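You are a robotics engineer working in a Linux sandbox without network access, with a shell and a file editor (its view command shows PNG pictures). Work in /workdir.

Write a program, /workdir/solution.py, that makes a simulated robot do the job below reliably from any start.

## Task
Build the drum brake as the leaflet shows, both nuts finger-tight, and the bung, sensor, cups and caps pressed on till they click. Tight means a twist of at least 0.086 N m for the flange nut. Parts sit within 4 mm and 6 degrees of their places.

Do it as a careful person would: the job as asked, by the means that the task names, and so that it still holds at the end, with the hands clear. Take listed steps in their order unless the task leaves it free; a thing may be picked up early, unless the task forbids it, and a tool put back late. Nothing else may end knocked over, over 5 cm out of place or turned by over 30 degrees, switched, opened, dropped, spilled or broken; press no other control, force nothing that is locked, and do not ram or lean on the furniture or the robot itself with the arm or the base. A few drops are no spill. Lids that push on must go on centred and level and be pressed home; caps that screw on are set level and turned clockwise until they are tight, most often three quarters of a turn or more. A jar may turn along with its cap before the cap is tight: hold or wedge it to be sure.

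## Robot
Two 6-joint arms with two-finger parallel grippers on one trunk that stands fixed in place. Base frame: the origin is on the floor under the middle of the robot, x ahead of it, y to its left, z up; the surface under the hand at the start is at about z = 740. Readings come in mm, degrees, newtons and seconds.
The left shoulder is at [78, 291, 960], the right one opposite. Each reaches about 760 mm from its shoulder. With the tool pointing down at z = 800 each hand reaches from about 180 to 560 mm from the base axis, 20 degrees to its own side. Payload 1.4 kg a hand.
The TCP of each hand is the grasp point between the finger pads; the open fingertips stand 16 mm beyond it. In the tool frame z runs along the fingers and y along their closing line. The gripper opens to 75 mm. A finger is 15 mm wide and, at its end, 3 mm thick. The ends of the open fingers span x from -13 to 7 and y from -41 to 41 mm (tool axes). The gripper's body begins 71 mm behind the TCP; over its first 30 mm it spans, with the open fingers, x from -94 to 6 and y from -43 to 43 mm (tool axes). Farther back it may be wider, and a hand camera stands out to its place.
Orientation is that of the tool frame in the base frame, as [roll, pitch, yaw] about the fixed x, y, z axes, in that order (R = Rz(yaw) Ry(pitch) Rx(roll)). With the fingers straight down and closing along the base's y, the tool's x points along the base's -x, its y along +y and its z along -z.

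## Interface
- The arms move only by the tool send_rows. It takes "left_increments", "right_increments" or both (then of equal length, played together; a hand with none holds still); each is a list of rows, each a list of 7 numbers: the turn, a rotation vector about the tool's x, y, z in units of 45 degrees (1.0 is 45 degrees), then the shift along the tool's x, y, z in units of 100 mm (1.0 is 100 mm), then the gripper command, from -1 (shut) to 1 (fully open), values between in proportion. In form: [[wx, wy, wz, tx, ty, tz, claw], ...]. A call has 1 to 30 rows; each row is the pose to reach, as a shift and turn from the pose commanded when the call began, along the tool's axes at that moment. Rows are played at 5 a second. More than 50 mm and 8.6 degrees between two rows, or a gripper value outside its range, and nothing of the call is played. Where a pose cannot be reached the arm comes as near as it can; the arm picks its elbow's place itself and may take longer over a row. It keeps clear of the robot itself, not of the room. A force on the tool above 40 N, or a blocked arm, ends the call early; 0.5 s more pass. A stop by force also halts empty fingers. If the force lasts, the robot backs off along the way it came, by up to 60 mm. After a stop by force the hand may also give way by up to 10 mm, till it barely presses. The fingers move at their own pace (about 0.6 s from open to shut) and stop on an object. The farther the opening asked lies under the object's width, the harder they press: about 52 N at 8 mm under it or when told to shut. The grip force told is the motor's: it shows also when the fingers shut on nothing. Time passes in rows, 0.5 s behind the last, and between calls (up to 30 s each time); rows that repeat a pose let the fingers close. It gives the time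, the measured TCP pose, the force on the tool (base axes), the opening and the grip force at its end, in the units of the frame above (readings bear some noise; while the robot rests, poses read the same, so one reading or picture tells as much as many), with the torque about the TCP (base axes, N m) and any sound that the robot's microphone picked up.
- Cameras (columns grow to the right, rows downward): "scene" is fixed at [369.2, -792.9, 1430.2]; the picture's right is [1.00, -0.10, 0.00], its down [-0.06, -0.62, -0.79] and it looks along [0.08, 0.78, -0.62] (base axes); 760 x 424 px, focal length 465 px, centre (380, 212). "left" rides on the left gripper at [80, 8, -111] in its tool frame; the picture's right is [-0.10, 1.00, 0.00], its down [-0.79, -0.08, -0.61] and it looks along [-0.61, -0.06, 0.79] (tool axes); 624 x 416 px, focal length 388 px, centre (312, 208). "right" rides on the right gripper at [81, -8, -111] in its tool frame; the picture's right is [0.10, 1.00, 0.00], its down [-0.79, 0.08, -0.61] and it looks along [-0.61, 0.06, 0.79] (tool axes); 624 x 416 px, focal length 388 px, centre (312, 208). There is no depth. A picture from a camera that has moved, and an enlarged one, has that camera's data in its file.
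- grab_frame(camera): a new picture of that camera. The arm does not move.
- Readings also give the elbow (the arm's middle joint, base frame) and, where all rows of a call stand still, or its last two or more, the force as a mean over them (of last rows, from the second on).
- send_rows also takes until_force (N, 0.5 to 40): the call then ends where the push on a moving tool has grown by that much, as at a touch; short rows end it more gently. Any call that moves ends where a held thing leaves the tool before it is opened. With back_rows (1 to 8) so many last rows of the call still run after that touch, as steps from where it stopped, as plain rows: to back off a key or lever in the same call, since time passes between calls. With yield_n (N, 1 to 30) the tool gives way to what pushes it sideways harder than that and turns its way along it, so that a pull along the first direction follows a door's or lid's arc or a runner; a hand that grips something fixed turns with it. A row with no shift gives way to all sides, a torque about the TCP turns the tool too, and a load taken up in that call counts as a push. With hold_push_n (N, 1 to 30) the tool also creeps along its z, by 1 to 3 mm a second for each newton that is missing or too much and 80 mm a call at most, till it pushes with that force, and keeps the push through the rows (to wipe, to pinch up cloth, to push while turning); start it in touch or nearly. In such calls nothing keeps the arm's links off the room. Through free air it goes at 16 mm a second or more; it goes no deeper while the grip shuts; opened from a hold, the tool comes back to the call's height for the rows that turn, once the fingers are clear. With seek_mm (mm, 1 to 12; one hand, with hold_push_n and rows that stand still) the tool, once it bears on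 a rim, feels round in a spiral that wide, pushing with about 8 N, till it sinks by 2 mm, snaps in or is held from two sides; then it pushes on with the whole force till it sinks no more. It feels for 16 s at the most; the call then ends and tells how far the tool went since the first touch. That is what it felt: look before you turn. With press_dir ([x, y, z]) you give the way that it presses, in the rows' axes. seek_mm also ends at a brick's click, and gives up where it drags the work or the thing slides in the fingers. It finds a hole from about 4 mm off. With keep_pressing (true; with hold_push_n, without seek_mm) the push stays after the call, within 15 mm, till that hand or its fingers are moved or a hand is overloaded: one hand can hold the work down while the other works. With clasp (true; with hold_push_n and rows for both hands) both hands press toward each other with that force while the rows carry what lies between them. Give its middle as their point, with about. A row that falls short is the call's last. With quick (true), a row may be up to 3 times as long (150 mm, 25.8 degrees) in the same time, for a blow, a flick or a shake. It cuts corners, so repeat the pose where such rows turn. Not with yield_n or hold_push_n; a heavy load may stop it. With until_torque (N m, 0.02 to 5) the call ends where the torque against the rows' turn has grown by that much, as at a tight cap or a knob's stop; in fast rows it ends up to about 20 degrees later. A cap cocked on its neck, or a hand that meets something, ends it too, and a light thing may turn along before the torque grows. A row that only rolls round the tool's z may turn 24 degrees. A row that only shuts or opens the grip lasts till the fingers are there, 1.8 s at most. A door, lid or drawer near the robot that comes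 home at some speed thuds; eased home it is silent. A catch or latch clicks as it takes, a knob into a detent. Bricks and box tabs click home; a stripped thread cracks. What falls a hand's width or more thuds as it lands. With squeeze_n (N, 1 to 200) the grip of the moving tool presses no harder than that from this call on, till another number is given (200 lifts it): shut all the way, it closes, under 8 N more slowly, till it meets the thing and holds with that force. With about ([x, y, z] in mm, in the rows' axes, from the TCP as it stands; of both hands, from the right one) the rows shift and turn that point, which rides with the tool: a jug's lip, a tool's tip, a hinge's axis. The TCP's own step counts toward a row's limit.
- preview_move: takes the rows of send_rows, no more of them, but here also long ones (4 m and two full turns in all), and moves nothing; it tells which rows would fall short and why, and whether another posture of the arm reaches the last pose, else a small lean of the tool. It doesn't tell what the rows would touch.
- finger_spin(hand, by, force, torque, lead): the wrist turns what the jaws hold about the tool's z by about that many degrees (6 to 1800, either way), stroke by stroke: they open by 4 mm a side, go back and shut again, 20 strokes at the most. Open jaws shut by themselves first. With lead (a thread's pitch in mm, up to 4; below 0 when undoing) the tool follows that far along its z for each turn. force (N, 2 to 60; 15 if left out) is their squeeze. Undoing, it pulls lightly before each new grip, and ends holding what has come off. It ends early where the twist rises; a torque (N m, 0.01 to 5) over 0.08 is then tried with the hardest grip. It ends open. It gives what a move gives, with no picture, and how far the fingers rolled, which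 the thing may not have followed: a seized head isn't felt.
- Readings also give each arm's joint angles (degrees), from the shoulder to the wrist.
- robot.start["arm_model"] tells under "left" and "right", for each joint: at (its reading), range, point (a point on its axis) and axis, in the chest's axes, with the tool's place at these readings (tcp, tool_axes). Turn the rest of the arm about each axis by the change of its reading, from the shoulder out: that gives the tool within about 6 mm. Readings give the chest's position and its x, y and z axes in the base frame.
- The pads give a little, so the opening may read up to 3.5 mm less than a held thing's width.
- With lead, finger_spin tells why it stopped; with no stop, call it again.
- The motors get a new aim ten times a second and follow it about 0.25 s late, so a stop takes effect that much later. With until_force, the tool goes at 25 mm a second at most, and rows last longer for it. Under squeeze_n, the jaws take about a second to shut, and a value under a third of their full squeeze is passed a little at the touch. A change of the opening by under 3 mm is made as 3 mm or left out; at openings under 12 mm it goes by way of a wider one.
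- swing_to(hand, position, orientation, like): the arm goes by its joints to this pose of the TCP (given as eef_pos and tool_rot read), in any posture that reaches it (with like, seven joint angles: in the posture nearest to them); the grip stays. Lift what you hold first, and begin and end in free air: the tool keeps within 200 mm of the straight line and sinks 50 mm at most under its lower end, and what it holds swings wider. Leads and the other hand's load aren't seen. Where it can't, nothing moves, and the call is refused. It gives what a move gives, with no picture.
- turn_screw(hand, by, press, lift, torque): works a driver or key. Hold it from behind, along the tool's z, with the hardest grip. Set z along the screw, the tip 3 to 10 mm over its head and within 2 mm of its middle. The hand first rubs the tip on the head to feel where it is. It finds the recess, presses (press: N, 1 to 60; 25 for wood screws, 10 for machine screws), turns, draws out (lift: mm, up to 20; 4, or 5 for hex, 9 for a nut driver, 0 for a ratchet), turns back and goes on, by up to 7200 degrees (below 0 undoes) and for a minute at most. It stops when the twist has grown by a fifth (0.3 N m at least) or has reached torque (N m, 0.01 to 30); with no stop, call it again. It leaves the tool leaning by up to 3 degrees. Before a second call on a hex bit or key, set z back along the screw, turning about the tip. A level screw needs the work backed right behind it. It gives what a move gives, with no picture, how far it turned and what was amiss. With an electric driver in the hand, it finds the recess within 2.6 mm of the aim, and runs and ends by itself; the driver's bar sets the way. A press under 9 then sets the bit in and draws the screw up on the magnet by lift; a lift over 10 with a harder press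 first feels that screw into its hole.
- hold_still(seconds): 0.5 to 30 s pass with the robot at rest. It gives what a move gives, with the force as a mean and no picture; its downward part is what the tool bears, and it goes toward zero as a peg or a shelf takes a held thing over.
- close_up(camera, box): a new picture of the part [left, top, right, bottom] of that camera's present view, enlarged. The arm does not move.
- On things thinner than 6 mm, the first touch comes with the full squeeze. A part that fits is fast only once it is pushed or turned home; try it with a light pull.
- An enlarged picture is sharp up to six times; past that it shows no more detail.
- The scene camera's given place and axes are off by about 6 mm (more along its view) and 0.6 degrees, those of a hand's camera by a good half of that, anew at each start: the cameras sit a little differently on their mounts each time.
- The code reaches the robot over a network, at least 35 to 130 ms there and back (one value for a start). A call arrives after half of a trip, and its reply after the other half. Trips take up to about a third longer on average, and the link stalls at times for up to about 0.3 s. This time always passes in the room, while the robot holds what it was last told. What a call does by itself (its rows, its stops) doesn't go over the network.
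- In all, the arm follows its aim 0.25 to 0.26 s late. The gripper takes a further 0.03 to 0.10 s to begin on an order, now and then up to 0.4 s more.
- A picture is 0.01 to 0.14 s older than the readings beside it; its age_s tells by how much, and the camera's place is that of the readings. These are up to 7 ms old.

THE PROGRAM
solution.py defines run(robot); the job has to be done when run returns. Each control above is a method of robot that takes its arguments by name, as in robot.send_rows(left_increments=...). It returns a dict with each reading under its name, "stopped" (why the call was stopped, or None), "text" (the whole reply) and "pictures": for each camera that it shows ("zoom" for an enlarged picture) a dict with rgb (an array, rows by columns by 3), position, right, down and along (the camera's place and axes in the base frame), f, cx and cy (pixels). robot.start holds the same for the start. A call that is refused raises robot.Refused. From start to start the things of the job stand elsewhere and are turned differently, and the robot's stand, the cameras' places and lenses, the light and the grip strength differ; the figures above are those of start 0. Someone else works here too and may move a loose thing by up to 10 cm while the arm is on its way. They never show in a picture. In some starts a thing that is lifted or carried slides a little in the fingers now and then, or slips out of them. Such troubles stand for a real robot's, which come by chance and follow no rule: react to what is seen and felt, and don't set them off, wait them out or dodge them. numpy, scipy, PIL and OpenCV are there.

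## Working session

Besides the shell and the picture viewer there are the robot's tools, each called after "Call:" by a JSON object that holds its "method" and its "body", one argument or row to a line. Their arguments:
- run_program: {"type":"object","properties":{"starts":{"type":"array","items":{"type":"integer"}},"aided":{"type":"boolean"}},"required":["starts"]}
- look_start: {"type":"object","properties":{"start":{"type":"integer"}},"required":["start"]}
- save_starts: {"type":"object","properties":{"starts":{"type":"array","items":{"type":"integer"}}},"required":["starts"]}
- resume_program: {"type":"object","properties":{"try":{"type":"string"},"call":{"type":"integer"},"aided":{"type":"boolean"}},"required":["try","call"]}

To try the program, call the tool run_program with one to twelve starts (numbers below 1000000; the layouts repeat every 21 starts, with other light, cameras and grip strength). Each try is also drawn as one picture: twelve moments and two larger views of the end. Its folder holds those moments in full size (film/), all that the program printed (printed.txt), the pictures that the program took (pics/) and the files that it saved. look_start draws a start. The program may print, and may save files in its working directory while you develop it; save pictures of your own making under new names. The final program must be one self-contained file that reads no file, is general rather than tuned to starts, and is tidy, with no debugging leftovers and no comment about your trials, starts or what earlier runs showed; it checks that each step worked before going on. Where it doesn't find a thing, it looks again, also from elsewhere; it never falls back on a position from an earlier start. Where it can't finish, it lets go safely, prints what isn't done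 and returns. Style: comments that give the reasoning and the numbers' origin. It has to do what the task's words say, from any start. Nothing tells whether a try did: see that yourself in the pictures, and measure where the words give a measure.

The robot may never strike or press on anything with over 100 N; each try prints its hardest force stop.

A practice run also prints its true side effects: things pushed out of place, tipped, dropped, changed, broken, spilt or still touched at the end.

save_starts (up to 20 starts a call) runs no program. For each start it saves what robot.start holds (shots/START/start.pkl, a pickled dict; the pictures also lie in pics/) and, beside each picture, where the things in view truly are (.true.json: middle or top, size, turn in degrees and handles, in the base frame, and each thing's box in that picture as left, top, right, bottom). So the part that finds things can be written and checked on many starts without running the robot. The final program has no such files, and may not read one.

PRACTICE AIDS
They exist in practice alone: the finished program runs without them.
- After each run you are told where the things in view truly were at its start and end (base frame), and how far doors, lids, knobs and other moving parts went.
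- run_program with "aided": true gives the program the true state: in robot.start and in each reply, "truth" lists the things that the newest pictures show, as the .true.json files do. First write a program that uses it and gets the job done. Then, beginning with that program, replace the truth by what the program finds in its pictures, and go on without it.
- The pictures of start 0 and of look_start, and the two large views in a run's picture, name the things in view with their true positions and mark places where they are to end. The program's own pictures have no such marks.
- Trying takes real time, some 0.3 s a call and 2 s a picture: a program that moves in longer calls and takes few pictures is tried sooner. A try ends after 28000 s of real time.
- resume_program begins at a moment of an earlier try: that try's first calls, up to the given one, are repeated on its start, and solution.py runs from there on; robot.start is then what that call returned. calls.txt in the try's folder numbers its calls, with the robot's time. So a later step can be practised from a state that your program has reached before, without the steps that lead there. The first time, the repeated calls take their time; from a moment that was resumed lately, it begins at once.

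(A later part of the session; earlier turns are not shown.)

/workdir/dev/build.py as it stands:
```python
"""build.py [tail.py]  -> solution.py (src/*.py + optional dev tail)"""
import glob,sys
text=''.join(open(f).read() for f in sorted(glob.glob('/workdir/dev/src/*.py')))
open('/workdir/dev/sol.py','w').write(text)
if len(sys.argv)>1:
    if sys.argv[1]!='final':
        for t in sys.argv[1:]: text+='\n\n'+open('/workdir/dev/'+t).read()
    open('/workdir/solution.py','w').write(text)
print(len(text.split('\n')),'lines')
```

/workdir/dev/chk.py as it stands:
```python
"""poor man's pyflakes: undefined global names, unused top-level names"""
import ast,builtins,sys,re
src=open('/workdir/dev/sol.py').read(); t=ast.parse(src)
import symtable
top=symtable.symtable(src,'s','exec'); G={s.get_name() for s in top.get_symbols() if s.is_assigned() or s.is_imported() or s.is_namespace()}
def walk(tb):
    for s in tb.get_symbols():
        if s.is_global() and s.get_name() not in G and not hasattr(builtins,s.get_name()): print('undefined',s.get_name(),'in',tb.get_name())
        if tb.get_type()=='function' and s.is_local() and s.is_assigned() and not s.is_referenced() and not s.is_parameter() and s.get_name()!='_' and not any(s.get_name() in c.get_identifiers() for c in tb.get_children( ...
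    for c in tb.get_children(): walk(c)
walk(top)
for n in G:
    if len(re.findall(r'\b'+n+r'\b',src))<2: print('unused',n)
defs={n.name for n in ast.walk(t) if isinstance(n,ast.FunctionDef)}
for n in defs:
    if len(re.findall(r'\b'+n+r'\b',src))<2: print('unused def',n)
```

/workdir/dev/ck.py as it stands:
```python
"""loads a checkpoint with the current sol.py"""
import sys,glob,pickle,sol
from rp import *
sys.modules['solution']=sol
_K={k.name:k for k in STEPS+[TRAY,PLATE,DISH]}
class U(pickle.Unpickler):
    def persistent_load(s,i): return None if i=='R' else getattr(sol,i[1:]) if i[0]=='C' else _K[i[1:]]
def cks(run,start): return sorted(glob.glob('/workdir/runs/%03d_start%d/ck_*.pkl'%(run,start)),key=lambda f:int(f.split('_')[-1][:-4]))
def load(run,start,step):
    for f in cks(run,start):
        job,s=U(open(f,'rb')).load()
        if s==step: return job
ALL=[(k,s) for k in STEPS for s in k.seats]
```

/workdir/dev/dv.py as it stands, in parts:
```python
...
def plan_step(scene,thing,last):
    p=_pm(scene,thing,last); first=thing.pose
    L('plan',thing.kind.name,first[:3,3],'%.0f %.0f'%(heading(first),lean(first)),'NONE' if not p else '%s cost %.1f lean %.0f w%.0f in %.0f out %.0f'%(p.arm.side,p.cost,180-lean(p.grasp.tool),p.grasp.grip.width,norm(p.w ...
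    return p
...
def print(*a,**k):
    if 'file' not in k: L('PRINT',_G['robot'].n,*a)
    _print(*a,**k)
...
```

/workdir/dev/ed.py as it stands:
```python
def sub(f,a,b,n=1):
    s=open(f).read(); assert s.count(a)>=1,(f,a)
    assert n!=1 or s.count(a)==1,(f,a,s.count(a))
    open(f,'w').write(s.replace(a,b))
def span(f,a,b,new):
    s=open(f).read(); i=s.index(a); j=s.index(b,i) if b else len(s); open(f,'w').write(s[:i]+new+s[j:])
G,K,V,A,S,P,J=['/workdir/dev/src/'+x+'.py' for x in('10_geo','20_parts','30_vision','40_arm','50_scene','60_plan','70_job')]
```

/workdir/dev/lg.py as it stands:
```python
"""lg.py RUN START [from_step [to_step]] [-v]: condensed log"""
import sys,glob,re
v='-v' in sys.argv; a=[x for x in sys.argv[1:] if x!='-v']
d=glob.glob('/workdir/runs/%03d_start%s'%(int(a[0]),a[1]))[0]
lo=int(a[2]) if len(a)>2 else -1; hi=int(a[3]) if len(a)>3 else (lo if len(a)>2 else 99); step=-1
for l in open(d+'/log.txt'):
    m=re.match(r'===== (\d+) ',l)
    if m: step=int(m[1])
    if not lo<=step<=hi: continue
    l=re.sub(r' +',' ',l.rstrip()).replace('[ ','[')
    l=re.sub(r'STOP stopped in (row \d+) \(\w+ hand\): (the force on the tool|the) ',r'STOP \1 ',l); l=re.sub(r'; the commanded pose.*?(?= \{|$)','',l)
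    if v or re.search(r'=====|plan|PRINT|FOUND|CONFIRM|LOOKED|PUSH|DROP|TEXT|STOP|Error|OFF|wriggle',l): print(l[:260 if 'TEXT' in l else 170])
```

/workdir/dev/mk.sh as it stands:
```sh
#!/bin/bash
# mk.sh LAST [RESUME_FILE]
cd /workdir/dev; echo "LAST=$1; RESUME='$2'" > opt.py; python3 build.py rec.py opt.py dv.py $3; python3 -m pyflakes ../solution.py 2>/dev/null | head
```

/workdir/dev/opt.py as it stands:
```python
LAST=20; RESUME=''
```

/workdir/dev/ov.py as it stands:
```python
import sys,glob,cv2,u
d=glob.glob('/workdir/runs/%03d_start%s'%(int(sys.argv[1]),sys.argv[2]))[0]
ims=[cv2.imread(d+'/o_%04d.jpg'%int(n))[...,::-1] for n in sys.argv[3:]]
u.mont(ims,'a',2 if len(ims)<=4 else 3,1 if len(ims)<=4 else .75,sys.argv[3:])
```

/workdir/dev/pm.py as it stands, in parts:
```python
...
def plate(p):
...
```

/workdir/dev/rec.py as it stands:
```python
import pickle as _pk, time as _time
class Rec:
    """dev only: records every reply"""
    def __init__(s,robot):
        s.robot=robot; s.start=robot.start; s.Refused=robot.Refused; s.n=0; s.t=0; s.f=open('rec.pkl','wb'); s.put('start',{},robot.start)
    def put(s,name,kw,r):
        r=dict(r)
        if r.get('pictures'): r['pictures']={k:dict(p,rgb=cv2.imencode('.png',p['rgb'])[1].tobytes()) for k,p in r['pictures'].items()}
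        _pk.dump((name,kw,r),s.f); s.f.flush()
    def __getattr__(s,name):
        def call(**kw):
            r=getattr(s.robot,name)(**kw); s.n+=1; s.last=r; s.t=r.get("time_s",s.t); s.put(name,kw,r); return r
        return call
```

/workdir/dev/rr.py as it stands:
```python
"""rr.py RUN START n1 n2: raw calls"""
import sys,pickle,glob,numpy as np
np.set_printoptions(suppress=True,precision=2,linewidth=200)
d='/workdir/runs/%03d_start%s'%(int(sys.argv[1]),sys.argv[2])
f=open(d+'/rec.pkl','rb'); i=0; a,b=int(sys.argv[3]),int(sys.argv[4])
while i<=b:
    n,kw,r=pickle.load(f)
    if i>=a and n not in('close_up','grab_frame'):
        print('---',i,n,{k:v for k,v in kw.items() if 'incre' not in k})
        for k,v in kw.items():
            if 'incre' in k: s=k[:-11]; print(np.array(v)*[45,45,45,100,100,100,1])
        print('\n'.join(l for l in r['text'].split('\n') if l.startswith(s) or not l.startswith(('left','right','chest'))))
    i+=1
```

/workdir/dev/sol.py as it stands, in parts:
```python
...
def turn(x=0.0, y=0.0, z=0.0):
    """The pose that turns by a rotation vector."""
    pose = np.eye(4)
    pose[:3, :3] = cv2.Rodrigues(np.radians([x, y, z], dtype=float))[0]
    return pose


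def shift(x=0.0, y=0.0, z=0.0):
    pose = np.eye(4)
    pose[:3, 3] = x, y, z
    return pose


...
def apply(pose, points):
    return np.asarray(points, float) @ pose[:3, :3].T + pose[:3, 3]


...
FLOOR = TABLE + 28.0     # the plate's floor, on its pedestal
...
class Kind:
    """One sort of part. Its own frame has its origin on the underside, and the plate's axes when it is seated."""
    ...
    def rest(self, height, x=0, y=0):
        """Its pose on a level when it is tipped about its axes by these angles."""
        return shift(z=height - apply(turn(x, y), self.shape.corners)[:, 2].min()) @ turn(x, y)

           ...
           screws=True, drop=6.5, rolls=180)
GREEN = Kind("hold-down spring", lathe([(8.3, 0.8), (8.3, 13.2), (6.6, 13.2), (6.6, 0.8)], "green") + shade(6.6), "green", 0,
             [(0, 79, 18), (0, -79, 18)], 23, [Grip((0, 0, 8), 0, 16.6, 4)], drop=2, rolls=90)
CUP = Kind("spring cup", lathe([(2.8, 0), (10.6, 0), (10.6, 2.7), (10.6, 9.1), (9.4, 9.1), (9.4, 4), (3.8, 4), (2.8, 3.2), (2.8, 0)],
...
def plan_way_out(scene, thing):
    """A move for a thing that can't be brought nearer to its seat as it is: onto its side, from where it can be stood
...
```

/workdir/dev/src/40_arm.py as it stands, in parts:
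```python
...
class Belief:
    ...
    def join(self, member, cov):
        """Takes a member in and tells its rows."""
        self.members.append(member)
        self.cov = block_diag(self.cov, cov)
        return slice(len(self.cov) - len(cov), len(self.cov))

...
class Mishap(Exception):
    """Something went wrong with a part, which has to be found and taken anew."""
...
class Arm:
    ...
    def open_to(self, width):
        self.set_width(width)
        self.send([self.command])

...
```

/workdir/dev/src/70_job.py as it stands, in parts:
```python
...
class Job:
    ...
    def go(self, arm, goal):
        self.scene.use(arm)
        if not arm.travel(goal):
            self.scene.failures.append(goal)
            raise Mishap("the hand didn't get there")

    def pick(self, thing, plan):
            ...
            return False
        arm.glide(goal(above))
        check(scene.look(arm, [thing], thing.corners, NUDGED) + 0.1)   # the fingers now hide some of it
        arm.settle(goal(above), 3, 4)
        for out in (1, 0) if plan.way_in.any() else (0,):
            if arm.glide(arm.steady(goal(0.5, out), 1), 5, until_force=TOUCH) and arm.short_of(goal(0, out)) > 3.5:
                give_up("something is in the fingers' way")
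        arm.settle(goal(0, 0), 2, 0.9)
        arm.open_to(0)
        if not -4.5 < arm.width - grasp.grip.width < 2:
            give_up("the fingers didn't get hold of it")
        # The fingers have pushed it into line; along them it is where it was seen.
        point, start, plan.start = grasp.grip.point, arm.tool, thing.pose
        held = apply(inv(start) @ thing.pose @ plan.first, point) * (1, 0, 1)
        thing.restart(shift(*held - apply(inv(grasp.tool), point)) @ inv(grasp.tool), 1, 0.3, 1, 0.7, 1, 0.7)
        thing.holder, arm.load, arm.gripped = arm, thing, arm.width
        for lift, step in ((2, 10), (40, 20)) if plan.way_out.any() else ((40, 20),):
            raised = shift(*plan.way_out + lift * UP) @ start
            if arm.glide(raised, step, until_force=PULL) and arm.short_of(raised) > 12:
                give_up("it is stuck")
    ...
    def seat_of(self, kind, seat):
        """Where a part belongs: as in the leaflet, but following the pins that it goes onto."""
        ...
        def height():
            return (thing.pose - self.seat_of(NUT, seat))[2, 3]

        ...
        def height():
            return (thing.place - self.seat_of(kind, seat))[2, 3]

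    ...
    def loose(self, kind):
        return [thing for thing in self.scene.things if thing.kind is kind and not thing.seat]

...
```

```bash
cd /workdir/dev; export PYTHONPATH=/workdir/dev; cat > /tmp/e3.py <<'E'
from ed import *
sub(J,'''            arm.open_to(0)
            near = height()''','''            arm.open_to(0)
            if arm.width < 10.5:
                raise Mishap("the fingers have ridden up on it")
            near = height()''')
sub(K,'''"green", 0,
             [(0, 79, 18), (0, -79, 18)], 23,''','''"green", 0,
             [(0, 78, 18), (0, -78, 18)], 23,''')
sub(K,'''GREEN = Kind(''','''# It has 4 mm of play on its pin at y = 79. Seen between the fingers, it seems 1 mm farther inwards than it is.
GREEN = Kind(''')
E
python3 /tmp/e3.py; python3 build.py; python3 chk.py | head; cat src/10_geo.py | sed -n '1,120p'
```

```text
2066 lines
unused local section in band
unused local wire in spring_shape
unused local back in slope
unused local drawn_in in way_over
unused local tips in wishes
unused local wanted in search
unused local most in search
unused local middle in views
unused local arm in confirm
unused local with_tray in lose
"""Builds the drum brake of the leaflet with two soft arms and their hand cameras.

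The arms' readings are off by millimetres and degrees, while the parts fit their pins within a millimetre. So every
part is known by its shape, and its pose is measured by fitting the shape's edges to the hand cameras' pictures. One
Kalman filter holds the parts' poses together with the arms' errors. Each part is then picked with a grasp that is
planned for both ends of its way, steered over its seat by eye, lowered, pressed or screwed home, and checked.

Lengths are in mm, angles in degrees, forces in N. Poses are 4 x 4 matrices.
"""
from contextlib import suppress
from dataclasses import dataclass, field, replace
from functools import cached_property, lru_cache
from itertools import product

import cv2
import numpy as np
from scipy.linalg import block_diag
from scipy.spatial import ConvexHull, Delaunay, KDTree
from scipy.spatial.transform import Rotation

# ---------------------------------------------------------------- poses

UP = np.array([0.0, 0.0, 1.0])


def turn(x=0.0, y=0.0, z=0.0):
    """The pose that turns by a rotation vector."""
    pose = np.eye(4)
    pose[:3, :3] = cv2.Rodrigues(np.radians([x, y, z], dtype=float))[0]
    return pose


def shift(x=0.0, y=0.0, z=0.0):
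    pose = np.eye(4)
    pose[:3, 3] = x, y, z
    return pose


def inv(pose):
    back = np.eye(4)
    back[:3, :3] = pose[:3, :3].T
    back[:3, 3] = -pose[:3, :3].T @ pose[:3, 3]
    return back


def from_twist(twist):
    """A small motion, given as three shifts and a rotation vector, as a pose."""
    return shift(*twist[:3]) @ turn(*twist[3:])


def from_twists(twists):
    poses = np.tile(np.eye(4), (len(twists), 1, 1))
    poses[:, :3, :3] = Rotation.from_rotvec(twists[:, 3:], degrees=True).as_matrix()
    poses[:, :3, 3] = twists[:, :3]
    return poses


def to_twist(pose):
    return np.r_[pose[:3, 3], Rotation.from_matrix(pose[:3, :3]).as_rotvec(degrees=True)]


def carry(pose):
    """The 6 x 6 matrix that takes a twist from a pose's own frame into the frame that the pose is given in."""
    rot, out = pose[:3, :3], np.zeros((6, 6))
    out[:3, :3] = out[3:, 3:] = rot
    out[:3, 3:] = np.cross(pose[:3, 3], rot, axisb=0, axisc=0) * np.pi / 180
    return out


def apply(pose, points):
    return np.asarray(points, float) @ pose[:3, :3].T + pose[:3, 3]


def norm(vectors):
    return np.sqrt(np.square(vectors).sum(-1))


def unit(vectors):
    return vectors / (norm(vectors)[..., None] + 1e-12)


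def heading(pose):
    return np.degrees(np.arctan2(pose[1, 0], pose[0, 0]))


def lean(pose):
    """The angle between a pose's z axis and that of the frame it is given in."""
    return np.degrees(np.arccos(np.clip(pose[2, 2], -1, 1)))


def spread(*sigmas):
    return np.diag(np.square(np.array(sigmas, float)))


# ---------------------------------------------------------------- shapes

# Median colours in the hand cameras' pictures, scaled to this colour of the table. Bare metal mirrors whatever is
# around it, so it may be of any brightness.
COLOURS = dict(table=(190, 185, 160), dark=(50, 50, 49), post=(24, 24, 22), light=(128, 122, 98), grey=(111, 110, 107),
               web=(130, 132, 128), brown=(75, 64, 47), black=(34, 33, 30), finger=(45, 44, 38), purple=(84, 61, 96),
               yellow=(182, 154, 40), teal=(60, 122, 117), green=(46, 77, 45), red=(124, 47, 39), blue=(45, 69, 113),
               tray=(59, 91, 130), orange=(192, 120, 51), brass=(150, 125, 50), metal=(150, 148, 135))
TOLERANCES = dict(table=0.045, metal=0.11)   # of the hue, where it doesn't go with the colour's strength
PAINTS = list(COLOURS)
PALETTE = np.array(list(COLOURS.values()), float)


class Shape:
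    """Triangles, which hide things, and line pieces, which may show as edges.

    A line has the normals of the two faces beside it if it shows only as an outline, and zeros if it is a crease."""

    def __init__(self, triangles, paints, lines, normals):
        self.triangles, self.paints, self.lines, self.normals = triangles, paints, lines, normals

    def __add__(self, other):
        return Shape(*(np.concatenate([getattr(self, name), getattr(other, name)])
                       for name in ("triangles", "paints", "lines", "normals")))

    def __radd__(self, zero):
```

```bash
cd /workdir/dev; export PYTHONPATH=/workdir/dev; python3 - <<'E'
from ed import *
sub(K,"# It has 4 mm of play on its pin at y = 79. Seen between the fingers, it seems 1 mm farther inwards than it is.","# It has 4 mm of play on its pin at y = 79, and settles about 1 mm outwards when it is let go.")
E
python3 build.py
cat > fp.py <<'E'
"""fp.py STEP.. : plans for parts fallen on the plate"""
from ck import *
import sys
rng=np.random.default_rng(1)
def fallen(job,thing,near=None):
    sc=job.scene; kind=thing.kind
    pts=np.concatenate([apply(t.pose,t.kind.shape.cloud) for t in sc.things if t is not thing and (t.seat or t is sc.plate)])
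    tree=KDTree(pts[:,:2])
    while True:
        r=105*np.sqrt(rng.random()); a=rng.random()*6.283
        tip=rng.choice([0,90,180] if kind.rolls==180 else [0,90] if kind.rolls else [0])
        p=shift(*(sc.plate.pose[:2,3]+(r*np.cos(a),r*np.sin(a))))@turn(z=rng.random()*360 if kind.size<30 else rng.normal()*25)@kind.rest(0,y=tip)
        own=apply(p,kind.shape.cloud)
        h=max((pts[i,2].max()-o[2] for o,i in zip(own[::2],tree.query_ball_point(own[::2,:2],1.5)) if i),default=0)
        if any(abs(h-l)<1.5 for l in (FLOOR,FLOOR+18)) or kind.size>30 and h<FLOOR+34: return shift(z=h)@p,tip
if __name__=='__main__':
  for step in map(int,sys.argv[2:]):
    job=load(35,1,step); sc=job.scene; kind,seat=ALL[step]; thing=job.loose(kind)[0]; out=[]; t0=time.time()
    for i in range(int(sys.argv[1])):
        thing.pose,tip=fallen(job,thing); goal=shift(z=kind.drop)@job.seat_of(kind,seat)
        res='-'
        for margin,c in ((1.5,'ow'),(-2,'tT')):
            sc.margin=margin
            if plan_step(sc,thing,goal): res=c[0]; break
            p,t=plan_way_out(sc,thing)
            if p and t is thing: res=c[1]; break
            if not hasattr(sol,'TIGHTLY'): break
        out.append('%d%s'%(tip//90,res))
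    print(step,kind.name,' '.join(sorted(out)),'%.0fs'%(time.time()-t0),flush=True)
E
(OMP_NUM_THREADS=1 timeout 560 python3 fp.py 12 0 2 3 6 7 9 > /tmp/f1.txt 2>&1 &); OMP_NUM_THREADS=1 timeout 560 python3 fp.py 12 11 13 14 15 16 17 18; cat /tmp/f1.txt
```

```text
2066 lines
Traceback (most recent call last):
  File "/workdir/dev/fp.py", line 2, in <module>
    from ck import *
  File "/workdir/dev/ck.py", line 2, in <module>
    import sys,glob,pickle,sol
  File "/workdir/dev/sol.py", line 15, in <module>
    import cv2
ModuleNotFoundError: No module named 'cv2'Traceback (most recent call last):
  File "/workdir/dev/fp.py", line 2, in <module>
    from ck import *
  File "/workdir/dev/ck.py", line 2, in <module>
    import sys,glob,pickle,sol
  File "/workdir/dev/sol.py", line 15, in <module>
    import cv2
ModuleNotFoundError: No module named 'cv2'
```

```bash
cd /workdir/dev; (OMP_NUM_THREADS=1 timeout 560 python3 fp.py 12 0 2 3 6 7 9 > /tmp/f1.txt 2>&1 &); OMP_NUM_THREADS=1 timeout 560 python3 fp.py 12 11 13 14 15 16 17 18; cat /tmp/f1.txt
```

```text
11 spring cup 0o 0o 0o 0o 0o 1- 1- 1- 1o 1w 2- 2- 228s
13 pawl 0o 0o 0o 0o 0o 0o 0o 0o 0o 0o 0o 0o 26s
14 handbrake lever 0o 0o 0o 0o 0o 0o 0o 0o 0o 0o 0o 0o 27s
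0 sensor 0o 0o 0o 0o 0o 1- 2- 2- 2w 2w 2w 2w 204s
2 anchor block 0o 0o 0o 0o 0o 0o 1- 1o 1o 1w 1w 1w 202s
```

```bash
cd /workdir/dev; cat /tmp/f1.txt; pkill -f fp.py; ./mk.sh 20
```

```text
0 sensor 0o 0o 0o 0o 0o 1- 2- 2- 2w 2w 2w 2w 204s
2 anchor block 0o 0o 0o 0o 0o 0o 1- 1o 1o 1w 1w 1w 202s
2177 lines
```

Call:
{"method": "run_program", "body": {
  "starts": [27,28,29,32,33,36,37]
}}

```text
start 27: the program ran to its end; ended at 1570 s after 909 calls; force stops 0; side effects: none; picture: runs/036_start27/film.png
truly, at the start (base frame, mm): wheel cylinder middle [344.0, 263.0, 757.0], turned -89.0 degrees; anchor block middle [433.0, 227.0, 749.0], turned -75.0 degrees; anchor cover plate middle [428.0, 400.0, 754.0], turned -90.0 degrees; leading brake shoe middle [574.0, 260.0, 756.0], turned -95.0 degrees; green hold-down spring middle [520.0, -290.0, 747.0], turned -80.0 degrees; trailing brake shoe middle [499.0, -157.0, 756.0], turned -93.0 degrees; green hold-down spring middle [393.0, -350.0, 747.0], turned -116.0 degrees; handbrake lever middle [577.0, 402.0, 760.0], turned 0.0 degrees; adjuster pawl middle [543.0, 404.0, 760.0], turned 0.0 degrees; adjuster strut middle [480.0, 401.0, 757.0], turned -90.0 degrees; red return spring middle [697.0, -306.0, 746.0], turned -123.0 degrees; blue return spring middle [655.0, -175.0, 746.0], turned -82.0 degrees; spring cup middle [384.0, -259.0, 744.0], turned -111.0 degrees; teal pivot cap middle [337.0, -154.0, 745.0], turned -104.0 degrees; flange nut middle [323.0, 121.0, 746.0], turned -108.0 degrees; spring cup middle [443.0, -330.0, 744.0], turned -119.0 degrees
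truly, at the end (base frame, mm): wheel cylinder middle [607.0, 40.0, 785.0], turned 89.0 degrees; leading brake shoe middle [533.0, 103.0, 784.0], turned -90.0 degrees; green hold-down spring middle [533.0, -41.0, 793.0], turned -4.0 degrees; trailing brake shoe middle [533.0, -23.0, 784.0], turned -90.0 degrees; handbrake lever middle [540.0, -12.0, 793.0], turned -90.0 degrees; adjuster strut middle [564.0, 41.0, 793.0], turned -90.0 degrees; red return spring middle [585.0, 41.0, 795.0], turned -90.0 degrees; spring cup middle [535.0, -39.0, 805.0], turned 145.0 degrees; teal pivot cap middle [584.0, -20.0, 797.0], turned -98.0 degrees; ribbed parts rest middle [510.0, 401.0, 746.0], turned -90.0 degrees
sensor: it isn't where it was seen
The brake is built.

start 28: the program ran to its end; ended at 1538 s after 899 calls; force stops 0; side effects: none; picture: runs/036_start28/film.png
truly, at the start (base frame, mm): wheel cylinder middle [358.0, 190.0, 757.0], turned -108.0 degrees; anchor block middle [337.0, 319.0, 749.0], turned -79.0 degrees; anchor cover plate middle [476.0, 376.0, 754.0], turned -55.0 degrees; leading brake shoe middle [502.0, 221.0, 756.0], turned -99.0 degrees; green hold-down spring middle [546.0, -258.0, 747.0], turned -119.0 degrees; trailing brake shoe middle [497.0, -117.0, 756.0], turned -102.0 degrees; green hold-down spring middle [531.0, -357.0, 747.0], turned -77.0 degrees; handbrake lever middle [598.0, 461.0, 760.0], turned 35.0 degrees; adjuster pawl middle [569.0, 443.0, 760.0], turned 35.0 degrees; adjuster strut middle [518.0, 405.0, 757.0], turned -55.0 degrees; red return spring middle [631.0, -159.0, 746.0], turned -88.0 degrees; blue return spring middle [654.0, -321.0, 746.0], turned -116.0 degrees; spring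 cup middle [541.0, -213.0, 744.0], turned -75.0 degrees; teal pivot cap middle [417.0, -23.0, 745.0], turned -124.0 degrees; flange nut middle [408.0, 75.0, 746.0], turned -87.0 degrees; spring cup middle [333.0, -303.0, 744.0], turned -58.0 degrees
truly, at the end (base frame, mm): wheel cylinder middle [607.0, 40.0, 785.0], turned 90.0 degrees; anchor block middle [457.0, 40.0, 777.0], turned -90.0 degrees; anchor cover plate middle [457.0, 40.0, 788.0], turned -90.0 degrees; leading brake shoe middle [533.0, 102.0, 784.0], turned -90.0 degrees; green hold-down spring middle [533.0, -38.0, 793.0], turned -46.0 degrees; trailing brake shoe middle [533.0, -22.0, 784.0], turned -90.0 degrees; handbrake lever middle [540.0, -12.0, 793.0], turned -90.0 degrees; adjuster pawl middle [567.0, 87.0, 793.0], turned -91.0 degrees; adjuster strut middle [565.0, 40.0, 793.0], turned -90.0 degrees; red return spring middle [583.0, 40.0, 795.0], turned 90.0 degrees; blue return spring middle [479.0, 40.0, 792.0], turned -90.0 degrees; spring cup middle [535.0, -39.0, 805.0], turned -16.0 degrees; teal pivot cap middle [584.0, 99.0, 797.0], turned -55.0 degrees; flange nut middle [457.0, 25.0, 795.0], turned -174.0 degrees; spring cup middle [535.0, 119.0, 805.0], turned -43.0 degrees; teal pivot cap middle [584.0, -20.0, 797.0], turned -27.0 degrees
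pivot cap: it isn't where it was seen
The brake is built.

start 29: the program ran to its end; ended at 1695 s after 950 calls; force stops 0; side effects: none; picture: runs/036_start29/film.png
truly, at the start (base frame, mm): wheel cylinder middle [399.0, 202.0, 757.0], turned -119.0 degrees; anchor block middle [323.0, 289.0, 749.0], turned -83.0 degrees; anchor cover plate middle [449.0, 381.0, 754.0], turned -70.0 degrees; leading brake shoe middle [539.0, 240.0, 756.0], turned -99.0 degrees; green hold-down spring middle [621.0, -256.0, 747.0], turned -124.0 degrees; trailing brake shoe middle [580.0, -145.0, 756.0], turned -75.0 degrees; green hold-down spring middle [443.0, -195.0, 747.0], turned -73.0 degrees; handbrake lever middle [589.0, 431.0, 760.0], turned 20.0 degrees; adjuster pawl middle [557.0, 422.0, 760.0], turned 20.0 degrees; adjuster strut middle [498.0, 398.0, 757.0], turned -70.0 degrees; red return spring middle [728.0, -234.0, 746.0], turned -92.0 degrees; blue return spring middle [560.0, -343.0, 746.0], turned -111.0 degrees; spring cup middle [445.0, -264.0, 744.0], turned -77.0 degrees; teal pivot cap middle [446.0, -158.0, 745.0], turned -93.0 degrees; flange nut middle [340.0, 117.0, 746.0], turned -84.0 degrees; spring cup middle [430.0, -314.0, 744.0], turned -109.0 degrees
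truly, at the end (base frame, mm): wheel cylinder middle [610.0, 40.0, 788.0], turned -90.0 degrees; anchor block middle [457.0, 40.0, 777.0], turned -90.0 degrees; anchor cover plate middle [457.0, 40.0, 788.0], turned -90.0 degrees; leading brake shoe middle [533.0, 103.0, 784.0], turned -90.0 degrees; green hold-down spring middle [536.0, -39.0, 793.0], turned -49.0 degrees; trailing brake shoe middle [533.0, -22.0, 784.0], turned -90.0 degrees; handbrake lever middle [540.0, -11.0, 793.0], turned -90.0 degrees; adjuster strut middle [565.0, 40.0, 793.0], turned -90.0 degrees; red return spring middle [585.0, 41.0, 795.0], turned -91.0 degrees; blue return spring middle [480.0, 42.0, 792.0], turned -90.0 degrees; spring cup middle [535.0, 119.0, 805.0], turned -63.0 degrees; teal pivot cap middle [584.0, -20.0, 797.0], turned -79.0 degrees; flange nut middle [457.0, 55.0, 795.0], turned -110.0 degrees; spring cup middle [535.0, -39.0, 805.0], turned 161.0 degrees; teal pivot cap middle [584.0, 101.0, 797.0], turned -19.0 degrees; flange nut middle [457.0, 25.0, 795.0], turned -173.0 degrees
wheel cylinder: it has slipped out of the fingers
wheel cylinder: it has slipped out of the fingers
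hold-down spring: it has slid too far in the fingers
strut: it has slipped out of the fingers
The brake is built.

start 32: the program ran to its end; ended at 1535 s after 870 calls; force stops 0; side effects: none; picture: runs/036_start32/film.png
truly, at the start (base frame, mm): wheel cylinder middle [357.0, 231.0, 757.0], turned -97.0 degrees; anchor block middle [373.0, 364.0, 749.0], turned -101.0 degrees; anchor cover plate middle [448.0, 368.0, 754.0], turned -94.0 degrees; leading brake shoe middle [536.0, 185.0, 756.0], turned -103.0 degrees; trailing brake shoe middle [534.0, -160.0, 756.0], turned -85.0 degrees; green hold-down spring middle [456.0, -340.0, 747.0], turned -57.0 degrees; handbrake lever middle [596.0, 357.0, 760.0], turned -4.0 degrees; adjuster pawl middle [563.0, 362.0, 760.0], turned -4.0 degrees; adjuster strut middle [500.0, 364.0, 757.0], turned -94.0 degrees; red return spring middle [659.0, -332.0, 746.0], turned -116.0 degrees; blue return spring middle [572.0, -272.0, 746.0], turned -98.0 degrees; spring cup middle [415.0, -138.0, 744.0], turned -96.0 degrees; teal pivot cap middle [359.0, -128.0, 745.0], turned -119.0 degrees; flange nut middle [407.0, 164.0, 746.0], turned -76.0 degrees; spring cup middle [321.0, -320.0, 744.0], turned -97.0 degrees; teal pivot cap middle [320.0, -81.0, 745.0], turned -94.0 degrees
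truly, at the end (base frame, mm): wheel cylinder middle [607.0, 40.0, 785.0], turned 90.0 degrees; anchor block middle [457.0, 40.0, 777.0], turned 90.0 degrees; anchor cover plate middle [457.0, 40.0, 788.0], turned 90.0 degrees; leading brake shoe middle [533.0, 103.0, 784.0], turned -89.0 degrees; green hold-down spring middle [536.0, -41.0, 793.0], turned -34.0 degrees; trailing brake shoe middle [533.0, -23.0, 784.0], turned -91.0 degrees; handbrake lever middle [540.0, -12.0, 793.0], turned -90.0 degrees; adjuster strut middle [565.0, 39.0, 793.0], turned -90.0 degrees; red return spring middle [585.0, 40.0, 795.0], turned -90.0 degrees; blue return spring middle [479.0, 39.0, 792.0], turned 90.0 degrees; flange nut middle [457.0, 55.0, 795.0], turned -49.0 degrees; spring cup middle [535.0, -39.0, 805.0], turned 171.0 degrees; teal pivot cap middle [584.0, -21.0, 797.0], turned -81.0 degrees; flange nut middle [457.0, 25.0, 795.0], turned -113.0 degrees; wheel speed sensor middle [508.0, 69.0, 787.0], turned -168.0 degrees; yellow inspection bung middle [511.0, 18.0, 777.0], turned -175.0 degrees
The brake is built.

start 33: the program ran to its end; ended at 1895 s after 1009 calls; force stops 0; side effects: none; picture: runs/036_start33/film.png
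truly, at the start (base frame, mm): wheel cylinder middle [415.0, 132.0, 757.0], turned -67.0 degrees; anchor block middle [342.0, 242.0, 749.0], turned -58.0 degrees; anchor cover plate middle [588.0, 392.0, 754.0], turned -90.0 degrees; leading brake shoe middle [511.0, 244.0, 756.0], turned -91.0 degrees; green hold-down spring middle [457.0, -279.0, 747.0], turned -75.0 degrees; trailing brake shoe middle [570.0, -134.0, 756.0], turned -58.0 degrees; green hold-down spring middle [497.0, -313.0, 747.0], turned -115.0 degrees; handbrake lever middle [737.0, 392.0, 760.0], turned 0.0 degrees; adjuster pawl middle [703.0, 394.0, 760.0], turned 0.0 degrees; adjuster strut middle [640.0, 392.0, 757.0], turned -90.0 degrees; red return spring middle [637.0, -296.0, 746.0], turned -77.0 degrees; blue return spring middle [573.0, -296.0, 746.0], turned -104.0 degrees; spring cup middle [368.0, -240.0, 744.0], turned -100.0 degrees; teal pivot cap middle [426.0, -133.0, 745.0], turned -91.0 degrees; flange nut middle [406.0, 54.0, 746.0], turned -85.0 degrees; spring cup middle [570.0, -384.0, 744.0], turned -95.0 degrees
truly, at the end (base frame, mm): wheel cylinder middle [607.0, 40.0, 785.0], turned 90.0 degrees; anchor block middle [457.0, 40.0, 777.0], turned -90.0 degrees; anchor cover plate middle [457.0, 40.0, 788.0], turned -91.0 degrees; leading brake shoe middle [532.0, 103.0, 784.0], turned -89.0 degrees; trailing brake shoe middle [532.0, -24.0, 784.0], turned -89.0 degrees; green hold-down spring middle [533.0, -40.0, 793.0], turned -37.0 degrees; handbrake lever middle [538.0, -13.0, 793.0], turned -88.0 degrees; adjuster pawl middle [566.0, 88.0, 793.0], turned -90.0 degrees; adjuster strut middle [563.0, 41.0, 793.0], turned -90.0 degrees; red return spring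 middle [584.0, 41.0, 795.0], turned -90.0 degrees; blue return spring middle [477.0, 38.0, 792.0], turned 89.0 degrees; spring cup middle [535.0, 119.0, 805.0], turned -114.0 degrees; teal pivot cap middle [582.0, -20.0, 797.0], turned -74.0 degrees; flange nut middle [457.0, 25.0, 795.0], turned -175.0 degrees; spring cup middle [535.0, -39.0, 805.0], turned -31.0 degrees; teal pivot cap middle [583.0, 101.0, 797.0], turned -6.0 degrees
trailing shoe: it has slipped out of the fingers
cover plate: the fingers didn't get hold of it
flange nut: the fingers have ridden up on it
flange nut: the fingers have ridden up on it
flange nut: the fingers have ridden up on it
flange nut: the fingers have ridden up on it
spring cup: it isn't where it was seen
pawl: it isn't where it was seen
The brake is built.

start 36: the program ran to its end; ended at 1358 s after 760 calls; force stops 0; side effects: none; picture: runs/036_start36/film.png
truly, at the start (base frame, mm): wheel cylinder middle [344.0, 224.0, 757.0], turned -55.0 degrees; anchor block middle [350.0, 362.0, 749.0], turned -62.0 degrees; anchor cover plate middle [521.0, 427.0, 754.0], turned -115.0 degrees; leading brake shoe middle [546.0, 231.0, 756.0], turned -96.0 degrees; green hold-down spring middle [503.0, -204.0, 747.0], turned -66.0 degrees; trailing brake shoe middle [520.0, -95.0, 756.0], turned -79.0 degrees; green hold-down spring middle [644.0, -320.0, 747.0], turned -102.0 degrees; handbrake lever middle [657.0, 364.0, 760.0], turned -25.0 degrees; adjuster pawl middle [627.0, 380.0, 760.0], turned -25.0 degrees; adjuster strut middle [569.0, 405.0, 757.0], turned -115.0 degrees; red return spring middle [657.0, -223.0, 746.0], turned -93.0 degrees; blue return spring middle [570.0, -282.0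, 746.0], turned -117.0 degrees; spring cup middle [333.0, -156.0, 744.0], turned -87.0 degrees; teal pivot cap middle [327.0, -105.0, 745.0], turned -71.0 degrees; flange nut middle [379.0, 1.0, 746.0], turned -121.0 degrees; spring cup middle [453.0, -234.0, 744.0], turned -71.0 degrees
truly, at the end (base frame, mm): wheel cylinder middle [607.0, 40.0, 785.0], turned 90.0 degrees; anchor cover plate middle [457.0, 40.0, 788.0], turned 89.0 degrees; leading brake shoe middle [533.0, 102.0, 784.0], turned -90.0 degrees; trailing brake shoe middle [532.0, -22.0, 784.0], turned -90.0 degrees; green hold-down spring middle [535.0, -40.0, 793.0], turned -27.0 degrees; handbrake lever middle [538.0, -11.0, 793.0], turned -90.0 degrees; adjuster pawl middle [567.0, 86.0, 793.0], turned -90.0 degrees; adjuster strut middle [563.0, 39.0, 793.0], turned -90.0 degrees; red return spring middle [583.0, 39.0, 795.0], turned 89.0 degrees; blue return spring middle [479.0, 40.0, 792.0], turned -91.0 degrees; spring cup middle [535.0, 119.0, 805.0], turned -102.0 degrees; teal pivot cap middle [584.0, 100.0, 797.0], turned 19.0 degrees; flange nut middle [457.0, 25.0, 795.0], turned -174.0 degrees; spring cup middle [535.0, -39.0, 805.0], turned -131.0 degrees; teal pivot cap middle [583.0, -20.0, 797.0], turned -24.0 degrees; flange nut middle [457.0, 55.0, 795.0], turned -168.0 degrees
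The brake is built.

start 37: the program ran to its end; ended at 1750 s after 932 calls; force stops 13, the hardest at 46 N; side effects: none; picture: runs/036_start37/film.png
truly, at the start (base frame, mm): wheel cylinder middle [441.0, 170.0, 757.0], turned -91.0 degrees; anchor block middle [354.0, 328.0, 749.0], turned -67.0 degrees; anchor cover plate middle [445.0, 377.0, 754.0], turned -99.0 degrees; leading brake shoe middle [571.0, 160.0, 756.0], turned -107.0 degrees; green hold-down spring middle [397.0, -269.0, 747.0], turned -114.0 degrees; trailing brake shoe middle [511.0, -116.0, 756.0], turned -72.0 degrees; green hold-down spring middle [548.0, -284.0, 747.0], turned -124.0 degrees; handbrake lever middle [592.0, 353.0, 760.0], turned -9.0 degrees; adjuster pawl middle [559.0, 360.0, 760.0], turned -9.0 degrees; adjuster strut middle [496.0, 368.0, 757.0], turned -99.0 degrees; red return spring middle [759.0, -254.0, 746.0], turned -117.0 degrees; blue return spring middle [594.0, -322.0, 746.0], turned -99.0 degrees; spring cup middle [341.0, -256.0, 744.0], turned -102.0 degrees; teal pivot cap middle [327.0, -133.0, 745.0], turned -111.0 degrees; flange nut middle [347.0, 157.0, 746.0], turned -119.0 degrees; spring cup middle [392.0, -360.0, 744.0], turned -61.0 degrees
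truly, at the end (base frame, mm): wheel cylinder middle [607.0, 40.0, 785.0], turned -90.0 degrees; anchor block middle [457.0, 40.0, 777.0], turned -90.0 degrees; anchor cover plate middle [457.0, 39.0, 788.0], turned 89.0 degrees; leading brake shoe middle [533.0, 103.0, 784.0], turned -90.0 degrees; trailing brake shoe middle [533.0, -23.0, 784.0], turned -90.0 degrees; handbrake lever middle [540.0, -12.0, 793.0], turned -91.0 degrees; adjuster pawl middle [568.0, 88.0, 793.0], turned -90.0 degrees; adjuster strut middle [565.0, 40.0, 793.0], turned -90.0 degrees; red return spring middle [761.0, -255.0, 746.0], turned -118.0 degrees; blue return spring middle [594.0, -322.0, 746.0], turned -99.0 degrees; spring cup middle [535.0, -39.0, 805.0], turned -29.0 degrees; teal pivot cap middle [327.0, -133.0, 745.0], turned -111.0 degrees; flange nut middle [457.0, 55.0, 795.0], turned -124.0 degrees; spring cup middle [535.0, 119.0, 805.0], turned -32.0 degrees; teal pivot cap middle [459.0, -207.0, 745.0], turned -64.0 degrees; flange nut middle [457.0, 25.0, 795.0], turned -113.0 degrees
flange nut: it isn't where it was seen
red spring: it isn't where it was seen
red spring: it isn't where it was seen
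red spring: it isn't where it was seen
red spring: it isn't where it was seen
red spring: it isn't where it was seen
red spring: it isn't where it was seen
red spring: something is in the fingers' way
red spring: there is no way to take it
red spring: there is no way to take it
red spring: it isn't where it was seen
red spring: there is no way to take it
Stopped: the red spring couldn't be fitted.
Not fitted: red spring, blue spring, pivot cap, pivot cap.
```

```bash
cd /workdir/dev; python3 lg.py 36 29 3 3 -v | cut -c1-140 | tail -75
```

```text
 see wheel cyli q0.70 moved [2.2 -1.8 0.1 0.1 0.6 -0.2]
 OFF [-204.0 159.4 -28.2 -0.1 -0.3 -32.0]
137 travel l by [-16.2 -63.2 0.0] miss [0.0 0.3 0.5] 0.1 f[0.0 0.0 0.9] w0.0
 see backing pl q0.00
 see wheel cyli q0.72 moved [1.5 -0.3 0.6 -0.3 0.5 0.3]
 OFF [-204.2 159.2 -28.2 -0.0 -0.5 -31.7]
CONFIRM wheel cylinder True [397.9 193.6 756.9] 148 0
LOOKED for wheel cylinder True calls 7 cpu 27
plan wheel cylinder [398.0 193.5 739.9] 148 0 left cost 3.5 lean 23 w26 in 0 out 0 (array([-0.5, -23.4, 55.9]), array([17.4, -15.6, 107.8]))
139 travel l by [43.3 34.3 -44.0] miss [-0.9 -0.2 1.7] 0.7 f[0.6 0.3 1.0] w46.5
 see wheel cyli q0.75 moved [-0.1 1.3 -0.3 -0.0 -0.1 -0.0]
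141 glide l by [0.6 -7.3 -34.2] miss [-0.7 0.3 -1.9] 0.3 f[0.6 -0.4 0.8] w46.5
 see wheel cyli q0.75
143 glide l by [0.9 0.2 -21.6] miss [1.2 -0.1 -0.3] 0.2 f[-1.4 -0.1 1.2] w46.5 {'until_force': 9.0}
144 send l [397.8 197.7 774.4] r55 tw0.05 f[-1.2 -0.4 1.8] w25.1
PRINT 145 wheel cylinder: it has slipped out of the fingers
146 travel l by [-17.8 1.3 107.0] miss [0.2 -0.4 -0.6] 0.5 f[-2.4 0.4 -0.7] w0.0
 see backing pl q0.75 moved [-1.7 -0.0 -0.8 0.0 0.3 -0.0]
FOUND wheel cylinder [400.4 193.9 756.8] -33 1 score 0.64 rough
149 travel l by [-4.7 33.7 -30.4] miss [-1.9 -0.7 -1.3] 0.5 f[1.1 -0.3 -0.2] w0.0
 see backing pl q0.23
 see wheel cyli q0.72 moved [-3.6 2.1 4.1 -0.3 24.8 -0.7]
 OFF [-205.5 161.9 -26.3 6.3 23.1 -33.0]
151 travel l by [-16.0 -62.8 0.9] miss [0.4 -0.1 0.7] 0.6 f[-1.5 0.9 0.2] w0.0
 see backing pl q0.00
 see wheel cyli q0.65 moved [0.3 0.8 0.5 0.3 -0.1 0.9]
 OFF [-205.5 162.1 -26.1 6.7 22.8 -32.3]
CONFIRM wheel cylinder True [402.2 192.7 757.6] -33 24
LOOKED for wheel cylinder True calls 7 cpu 31
plan wheel cylinder [396.6 196.4 742.1] -33 24 left cost 2.9 lean 25 w26 in 0 out 0 (array([-17.1, -13.7, 61.1]), array([20.3, -14.6, 107.8]
153 travel l by [54.3 27.9 -43.9] miss [-0.6 -0.5 2.7] 0.6 f[0.2 -0.8 1.3] w45.6
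 see wheel cyli q0.69 moved [-3.1 -0.7 -0.1 -0.3 0.1 -0.2]
155 glide l by [-8.7 -4.7 -35.3] miss [1.7 0.8 -2.6] 0.0 f[0.5 -0.2 1.2] w45.6
 see wheel cyli q0.69 moved [-0.1 1.1 -0.3 0.0 0.1 0.1]
157 glide l by [-1.8 0.2 -21.3] miss [-2.0 0.2 0.6] 0.1 f[0.9 0.9 -0.3] w45.6 {'until_force': 9.0}
158 glide l by [1.6 -0.2 -0.9] miss [1.2 -0.0 0.2] 0.2 f[-1.9 -0.3 0.5] w45.6
159 send l [406.0 192.4 774.0] r59 tw-0.00 f[-3.8 0.5 0.2] w25.1
160 glide l by [0.0 0.0 40.0] miss [2.1 0.7 -4.0] 0.5 f[-0.3 0.1 -3.4] w25.2 {'until_force': 20.0}
 see wheel cyli q0.78 moved [0.9 1.2 0.3 0.0 -0.1 0.2]
162 travel l by [188.8 -159.4 13.2] miss [-3.6 5.5 -5.7] 1.5 f[-4.6 1.1 -2.2] w25.2
 see backing pl q0.76 moved [4.7 -0.5 4.0 -0.6 -0.7 0.3]
 see wheel cyli q0.67
 OFF [-8.6 6.2 11.6 1.8 1.5 0.0]
164 glide l by [7.7 -5.2 -1.7] miss [0.5 0.5 1.4] 0.5 f[-4.0 1.6 -1.5] w25.2
 see backing pl q0.67 moved [-0.0 -1.8 1.2 -0.4 -0.1 -0.1]
 see wheel cyli q0.73
 OFF [0.5 2.6 10.2 0.8 0.1 -0.2]
166 wriggle l by [-0.6 -2.2 -9.2] miss [1.5 -1.0 1.7] 0.4 f[0.6 0.6 -0.6] w25.2
 see backing pl q0.62
 see wheel cyli q0.74
 OFF [1.3 -0.5 2.2 -0.1 0.1 0.2]
168 glide l by [-1.3 0.5 -0.2] miss [0.8 -0.8 -0.2] 0.3 f[2.9 -1.0 -0.5] w25.2 {'until_force': 12}
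169 wriggle l by [-0.9 0.9 -3.8] miss [0.2 -1.5 3.0] 0.6 f[-1.3 0.7 0.6] w25.2
 see backing pl q0.65 moved [-1.1 -1.0 -0.8 -0.1 0.2 -0.1]
 see wheel cyli q0.72
 OFF [1.5 -0.6 2.1 -0.7 -0.7 0.2]
171 wriggle l by [-1.1 0.2 -4.0] miss [1.0 -1.2 3.7] 1.0 f[3.0 2.5 4.6] w25.2
 see backing pl q0.64 moved [-0.6 -0.9 -0.2 -0.1 0.1 -0.1]
 see wheel cyli q0.74
 OFF [1.8 -0.7 2.1 -0.8 -0.5 0.0]
173 send l [598.4 33.6 802.8] r107 tw0.01 f[-4.1 1.9 -0.8] w25.2
174 wriggle l by [-1.4 0.1 -4.0] miss [1.3 -0.6 3.4] 0.4 f[-2.4 1.8 2.3] w25.2
 see backing pl q0.65
 see wheel cyli q0.74
 OFF [1.6 -0.6 2.2 -0.2 -0.1 -0.2]
 see backing pl q0.65
 see wheel cyli q0.74
 OFF [1.6 -0.6 2.2 -0.2 -0.1 -0.2]
177 send l [598.1 33.1 802.1] r107 tw-0.01 f[-3.5 0.7 0.8] w46.2
178 glide l by [0.0 0.0 45.0] miss [0.1 -1.1 -4.6] 0.2 f[-0.3 -0.4 -0.1] w46.2
 see backing pl q0.63
 see wheel cyli q0.72 moved [-0.3 0.3 1.3 0.2 2.1 0.0]
 OFF [1.3 -0.4 1.1 0.1 2.0 -0.2]
===== True [array([1.3, -0.4, 1.1, 0.1, 2.0, -0.2])]
#### ckpt call 179 step 4 t 424.5 cpu 145 rss 280
```

```bash
cd /workdir/dev; python3 lg.py 36 37 16 16 -v | cut -c1-200 | head -70
```

```text
===== 16 red spring
plan red spring [741.3 -272.0 740.0] 152 0 right cost 11.7 lean 52 w64 in 0 out 0 (array([45.9, -27.7, -24.2]), array([34.1, -42.0, -44.6])) (75, 75) RELAY [360.0 0.0]
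774 travel l by [-266.5 353.8 79.4] miss [2.4 0.0 -2.1] 0.4 f[1.4 0.1 0.2] w27.5
775 travel r by [426.6 114.9 -126.6] miss [1.0 1.0 0.2] 0.7 f[-3.8 -1.2 0.6] w74.9
 see red spring q0.79 moved [10.4 -7.0 9.8 -0.6 1.2 -0.1]
777 glide r by [23.6 -16.2 -16.7] miss [7.7 -0.3 26.8] 5.2 f[-28.9 -1.7 17.7] w74.2 STOP row 4 passed its limit at 40 N (the readings are from after the
 see red spring q0.00
PRINT 778 red spring: it isn't where it was seen
779 travel r by [-117.8 -14.5 64.8] miss [-0.1 3.4 -3.6] 1.4 f[4.8 1.2 0.2] w74.9
 see backing pl q0.00
781 travel r by [-41.6 -4.8 18.8] miss [-1.2 3.6 -4.5] 1.3 f[-3.0 -0.3 -0.2] w74.9
 see backing pl q0.00
FOUND red spring [725.4 -280.8 745.8] 152 0 score 0.39
783 travel r by [65.5 29.7 -38.4] miss [-2.1 1.3 -4.9] 0.6 f[2.5 0.2 0.7] w74.9
 see backing pl q0.00
 see red spring q0.81 moved [13.1 -0.5 -6.4 0.5 -0.5 -0.4]
 OFF [174.7 -299.0 -49.2 0.0 -0.1 -26.7]
785 travel r by [12.1 -64.3 -9.3] miss [-0.9 2.6 -3.8] 1.5 f[-4.2 -0.5 0.0] w74.9
 see backing pl q0.00
 see red spring q0.79 moved [-4.1 0.8 -6.6 0.5 -0.7 -0.3]
 OFF [174.9 -297.8 -49.2 0.0 -0.1 -26.8]
CONFIRM red spring True [741.6 -279.5 745.5] 151 0
LOOKED for red spring True calls 8 cpu 1
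plan red spring [741.6 -279.6 739.8] 151 0 right cost 11.8 lean 52 w64 in 0 out 0 (array([46.0, -27.7, -24.0]), array([34.1, -42.0, -44.6])) (75, 75) RELAY [360.0 0.0]
787 travel r by [54.1 49.8 -31.2] miss [-3.0 -0.3 -5.7] 0.8 f[-3.8 -0.4 -0.2] w74.9
 see red spring q0.79 moved [2.6 0.0 0.8 -0.2 0.1 0.3]
789 glide r by [20.6 -8.2 -19.1] miss [7.6 -0.1 22.9] 4.0 f[-8.1 -1.2 10.4] w74.6
 see red spring q0.01
PRINT 790 red spring: it isn't where it was seen
791 travel r by [-117.7 -14.5 69.1] miss [-4.8 -0.7 -13.3] 3.6 f[4.5 0.9 -0.3] w74.9
 see backing pl q0.00
793 travel r by [-36.9 -0.5 28.5] miss [-1.5 0.9 -3.0] 0.7 f[0.6 -1.0 -0.6] w74.9
 see backing pl q0.00
795 travel r by [87.8 1.7 -31.2] miss [-2.4 0.4 -0.5] 0.7 f[2.0 0.1 0.3] w74.9
 see backing pl q0.00
797 travel r by [-42.2 -1.7 19.5] miss [-1.4 1.2 -1.7] 0.7 f[3.5 0.0 -0.6] w74.9
 see backing pl q0.00
FOUND red spring [738.6 -278.0 745.8] 151 0 score 0.65
800 travel r by [40.0 34.9 -26.0] miss [-0.5 0.9 2.7] 0.9 f[-4.8 -0.6 -0.3] w74.9
 see backing pl q0.00
 see red spring q0.81 moved [4.5 -2.5 -2.4 0.2 -0.1 0.8]
 OFF [177.0 -298.1 -49.0 0.1 -0.1 -26.6]
802 travel r by [1.2 -65.8 -13.8] miss [-1.3 1.3 1.4] 0.3 f[-4.3 0.0 0.5] w74.9
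 see backing pl q0.00
 see red spring q0.79 moved [-4.7 2.9 -4.4 0.3 -0.7 0.1]
 OFF [175.9 -296.3 -49.1 0.1 -0.1 -26.5]
CONFIRM red spring True [742.8 -278.0 745.6] 152 0
LOOKED for red spring True calls 13 cpu 16
plan red spring [742.8 -278.0 739.9] 152 0 right cost 12.0 lean 52 w64 in 0 out 0 (array([46.0, -27.6, -24.1]), array([33.7, -42.3, -45.2])) (75, 75) RELAY [360.0 0.0]
804 travel r by [50.1 54.6 -34.5] miss [-2.0 0.3 2.7] 0.7 f[-5.3 -1.3 1.4] w74.9
 see red spring q0.80 moved [1.5 1.7 1.2 -0.3 0.2 0.2]
806 glide r by [18.4 -7.0 -27.2] miss [15.1 3.9 26.1] 5.1 f[-7.9 0.5 13.3] w74.6
 see red spring q0.00
PRINT 807 red spring: it isn't where it was seen
809 travel r by [-121.7 -20.7 65.8] miss [111.5 17.4 -85.6] 40.3 f[-12.1 -2.4 -1.9] w74.9 STOP row 2 passed its limit at 40 N (the readings are from after the
810 travel r by [-153.2 -18.8 100.8] miss [6.7 1.7 9.5] 3.6 f[4.9 0.3 -0.4] w74.9
 see backing pl q0.00
812 travel r by [79.6 1.2 -43.7] miss [-3.1 1.3 2.2] 0.7 f[-4.7 -0.5 0.6] w74.9
 see backing pl q0.00
814 travel r by [-41.6 -2.8 16.8] miss [-1.7 1.5 -0.2] 0.4 f[-0.7 0.1 0.1] w74.9
 see backing pl q0.00
FOUND red spring [743.4 -278.4 745.8] 152 0 score 0.65
817 travel r by [37.2 31.7 -34.3] miss [-3.6 0.1 3.1] 0.8 f[0.4 0.3 1.0] w74.9
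 see backing pl q0.00
 see red spring q0.80 moved [0.0 -2.0 0.9 -0.1 0.1 -0.1]
 OFF [176.0 -298.3 -48.9 0.1 -0.1 -26.5]
819 travel r by [7.1 -64.3 -4.4] miss [-1.4 0.5 2.6] 0.3 f[-4.6 0.0 0.2] w74.9
 see backing pl q0.00
 see red spring q0.80 moved [-0.3 1.0 0.3 0.0 -0.0 0.0]
 OFF [175.9 -298.0 -48.9 0.1 -0.1 -26.6]
```

```bash
cd /workdir/dev; python3 ov.py 36 37 776 778 790 807; cp /workdir/v/a.png /workdir/v/b.png; python3 ov.py 36 29 165 167 175 179; python3 rr.py 36 37 777 777
```

```text
--- 777 send_rows {}
[[  0.6   -1.25   0.16  -1.9  -10.76  31.3    1.  ]
 [  0.6   -1.25   0.16  -1.9  -10.76  31.3    1.  ]
 [  0.6   -1.25   0.16  -1.9  -10.76  31.3    1.  ]
 [  0.6   -1.25   0.16  -1.9  -10.76  31.3    1.  ]]
time_s: 1306.8
right_eef_pos: [766.6, -252.6, 827.2]
right_tool_rot: [166.9, 61.0, 142.4]
right_force: [-28.9, -1.7, 17.7]
right_mean force: [-12.38, -1.52, 3.95]
right_ft_torque: [0.48, 0.04, 0.4]
right_width: 74.2
right_grasp_force: 0.0
right_joint angles: [8.8, 81.3, 0.0, 26.2, 14.7, 117.4, 23.3]
right_elbow: [338.1, -257.1, 1000.1]
right joints allow a turn about the tool's z of: [90.0, 0.0]
stops so far: 1, the hardest at 40 N
stopped in row 4 (right hand): the force on the tool passed its limit at 40 N (the readings are from after the stop); the commanded pose is now the measured one
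```

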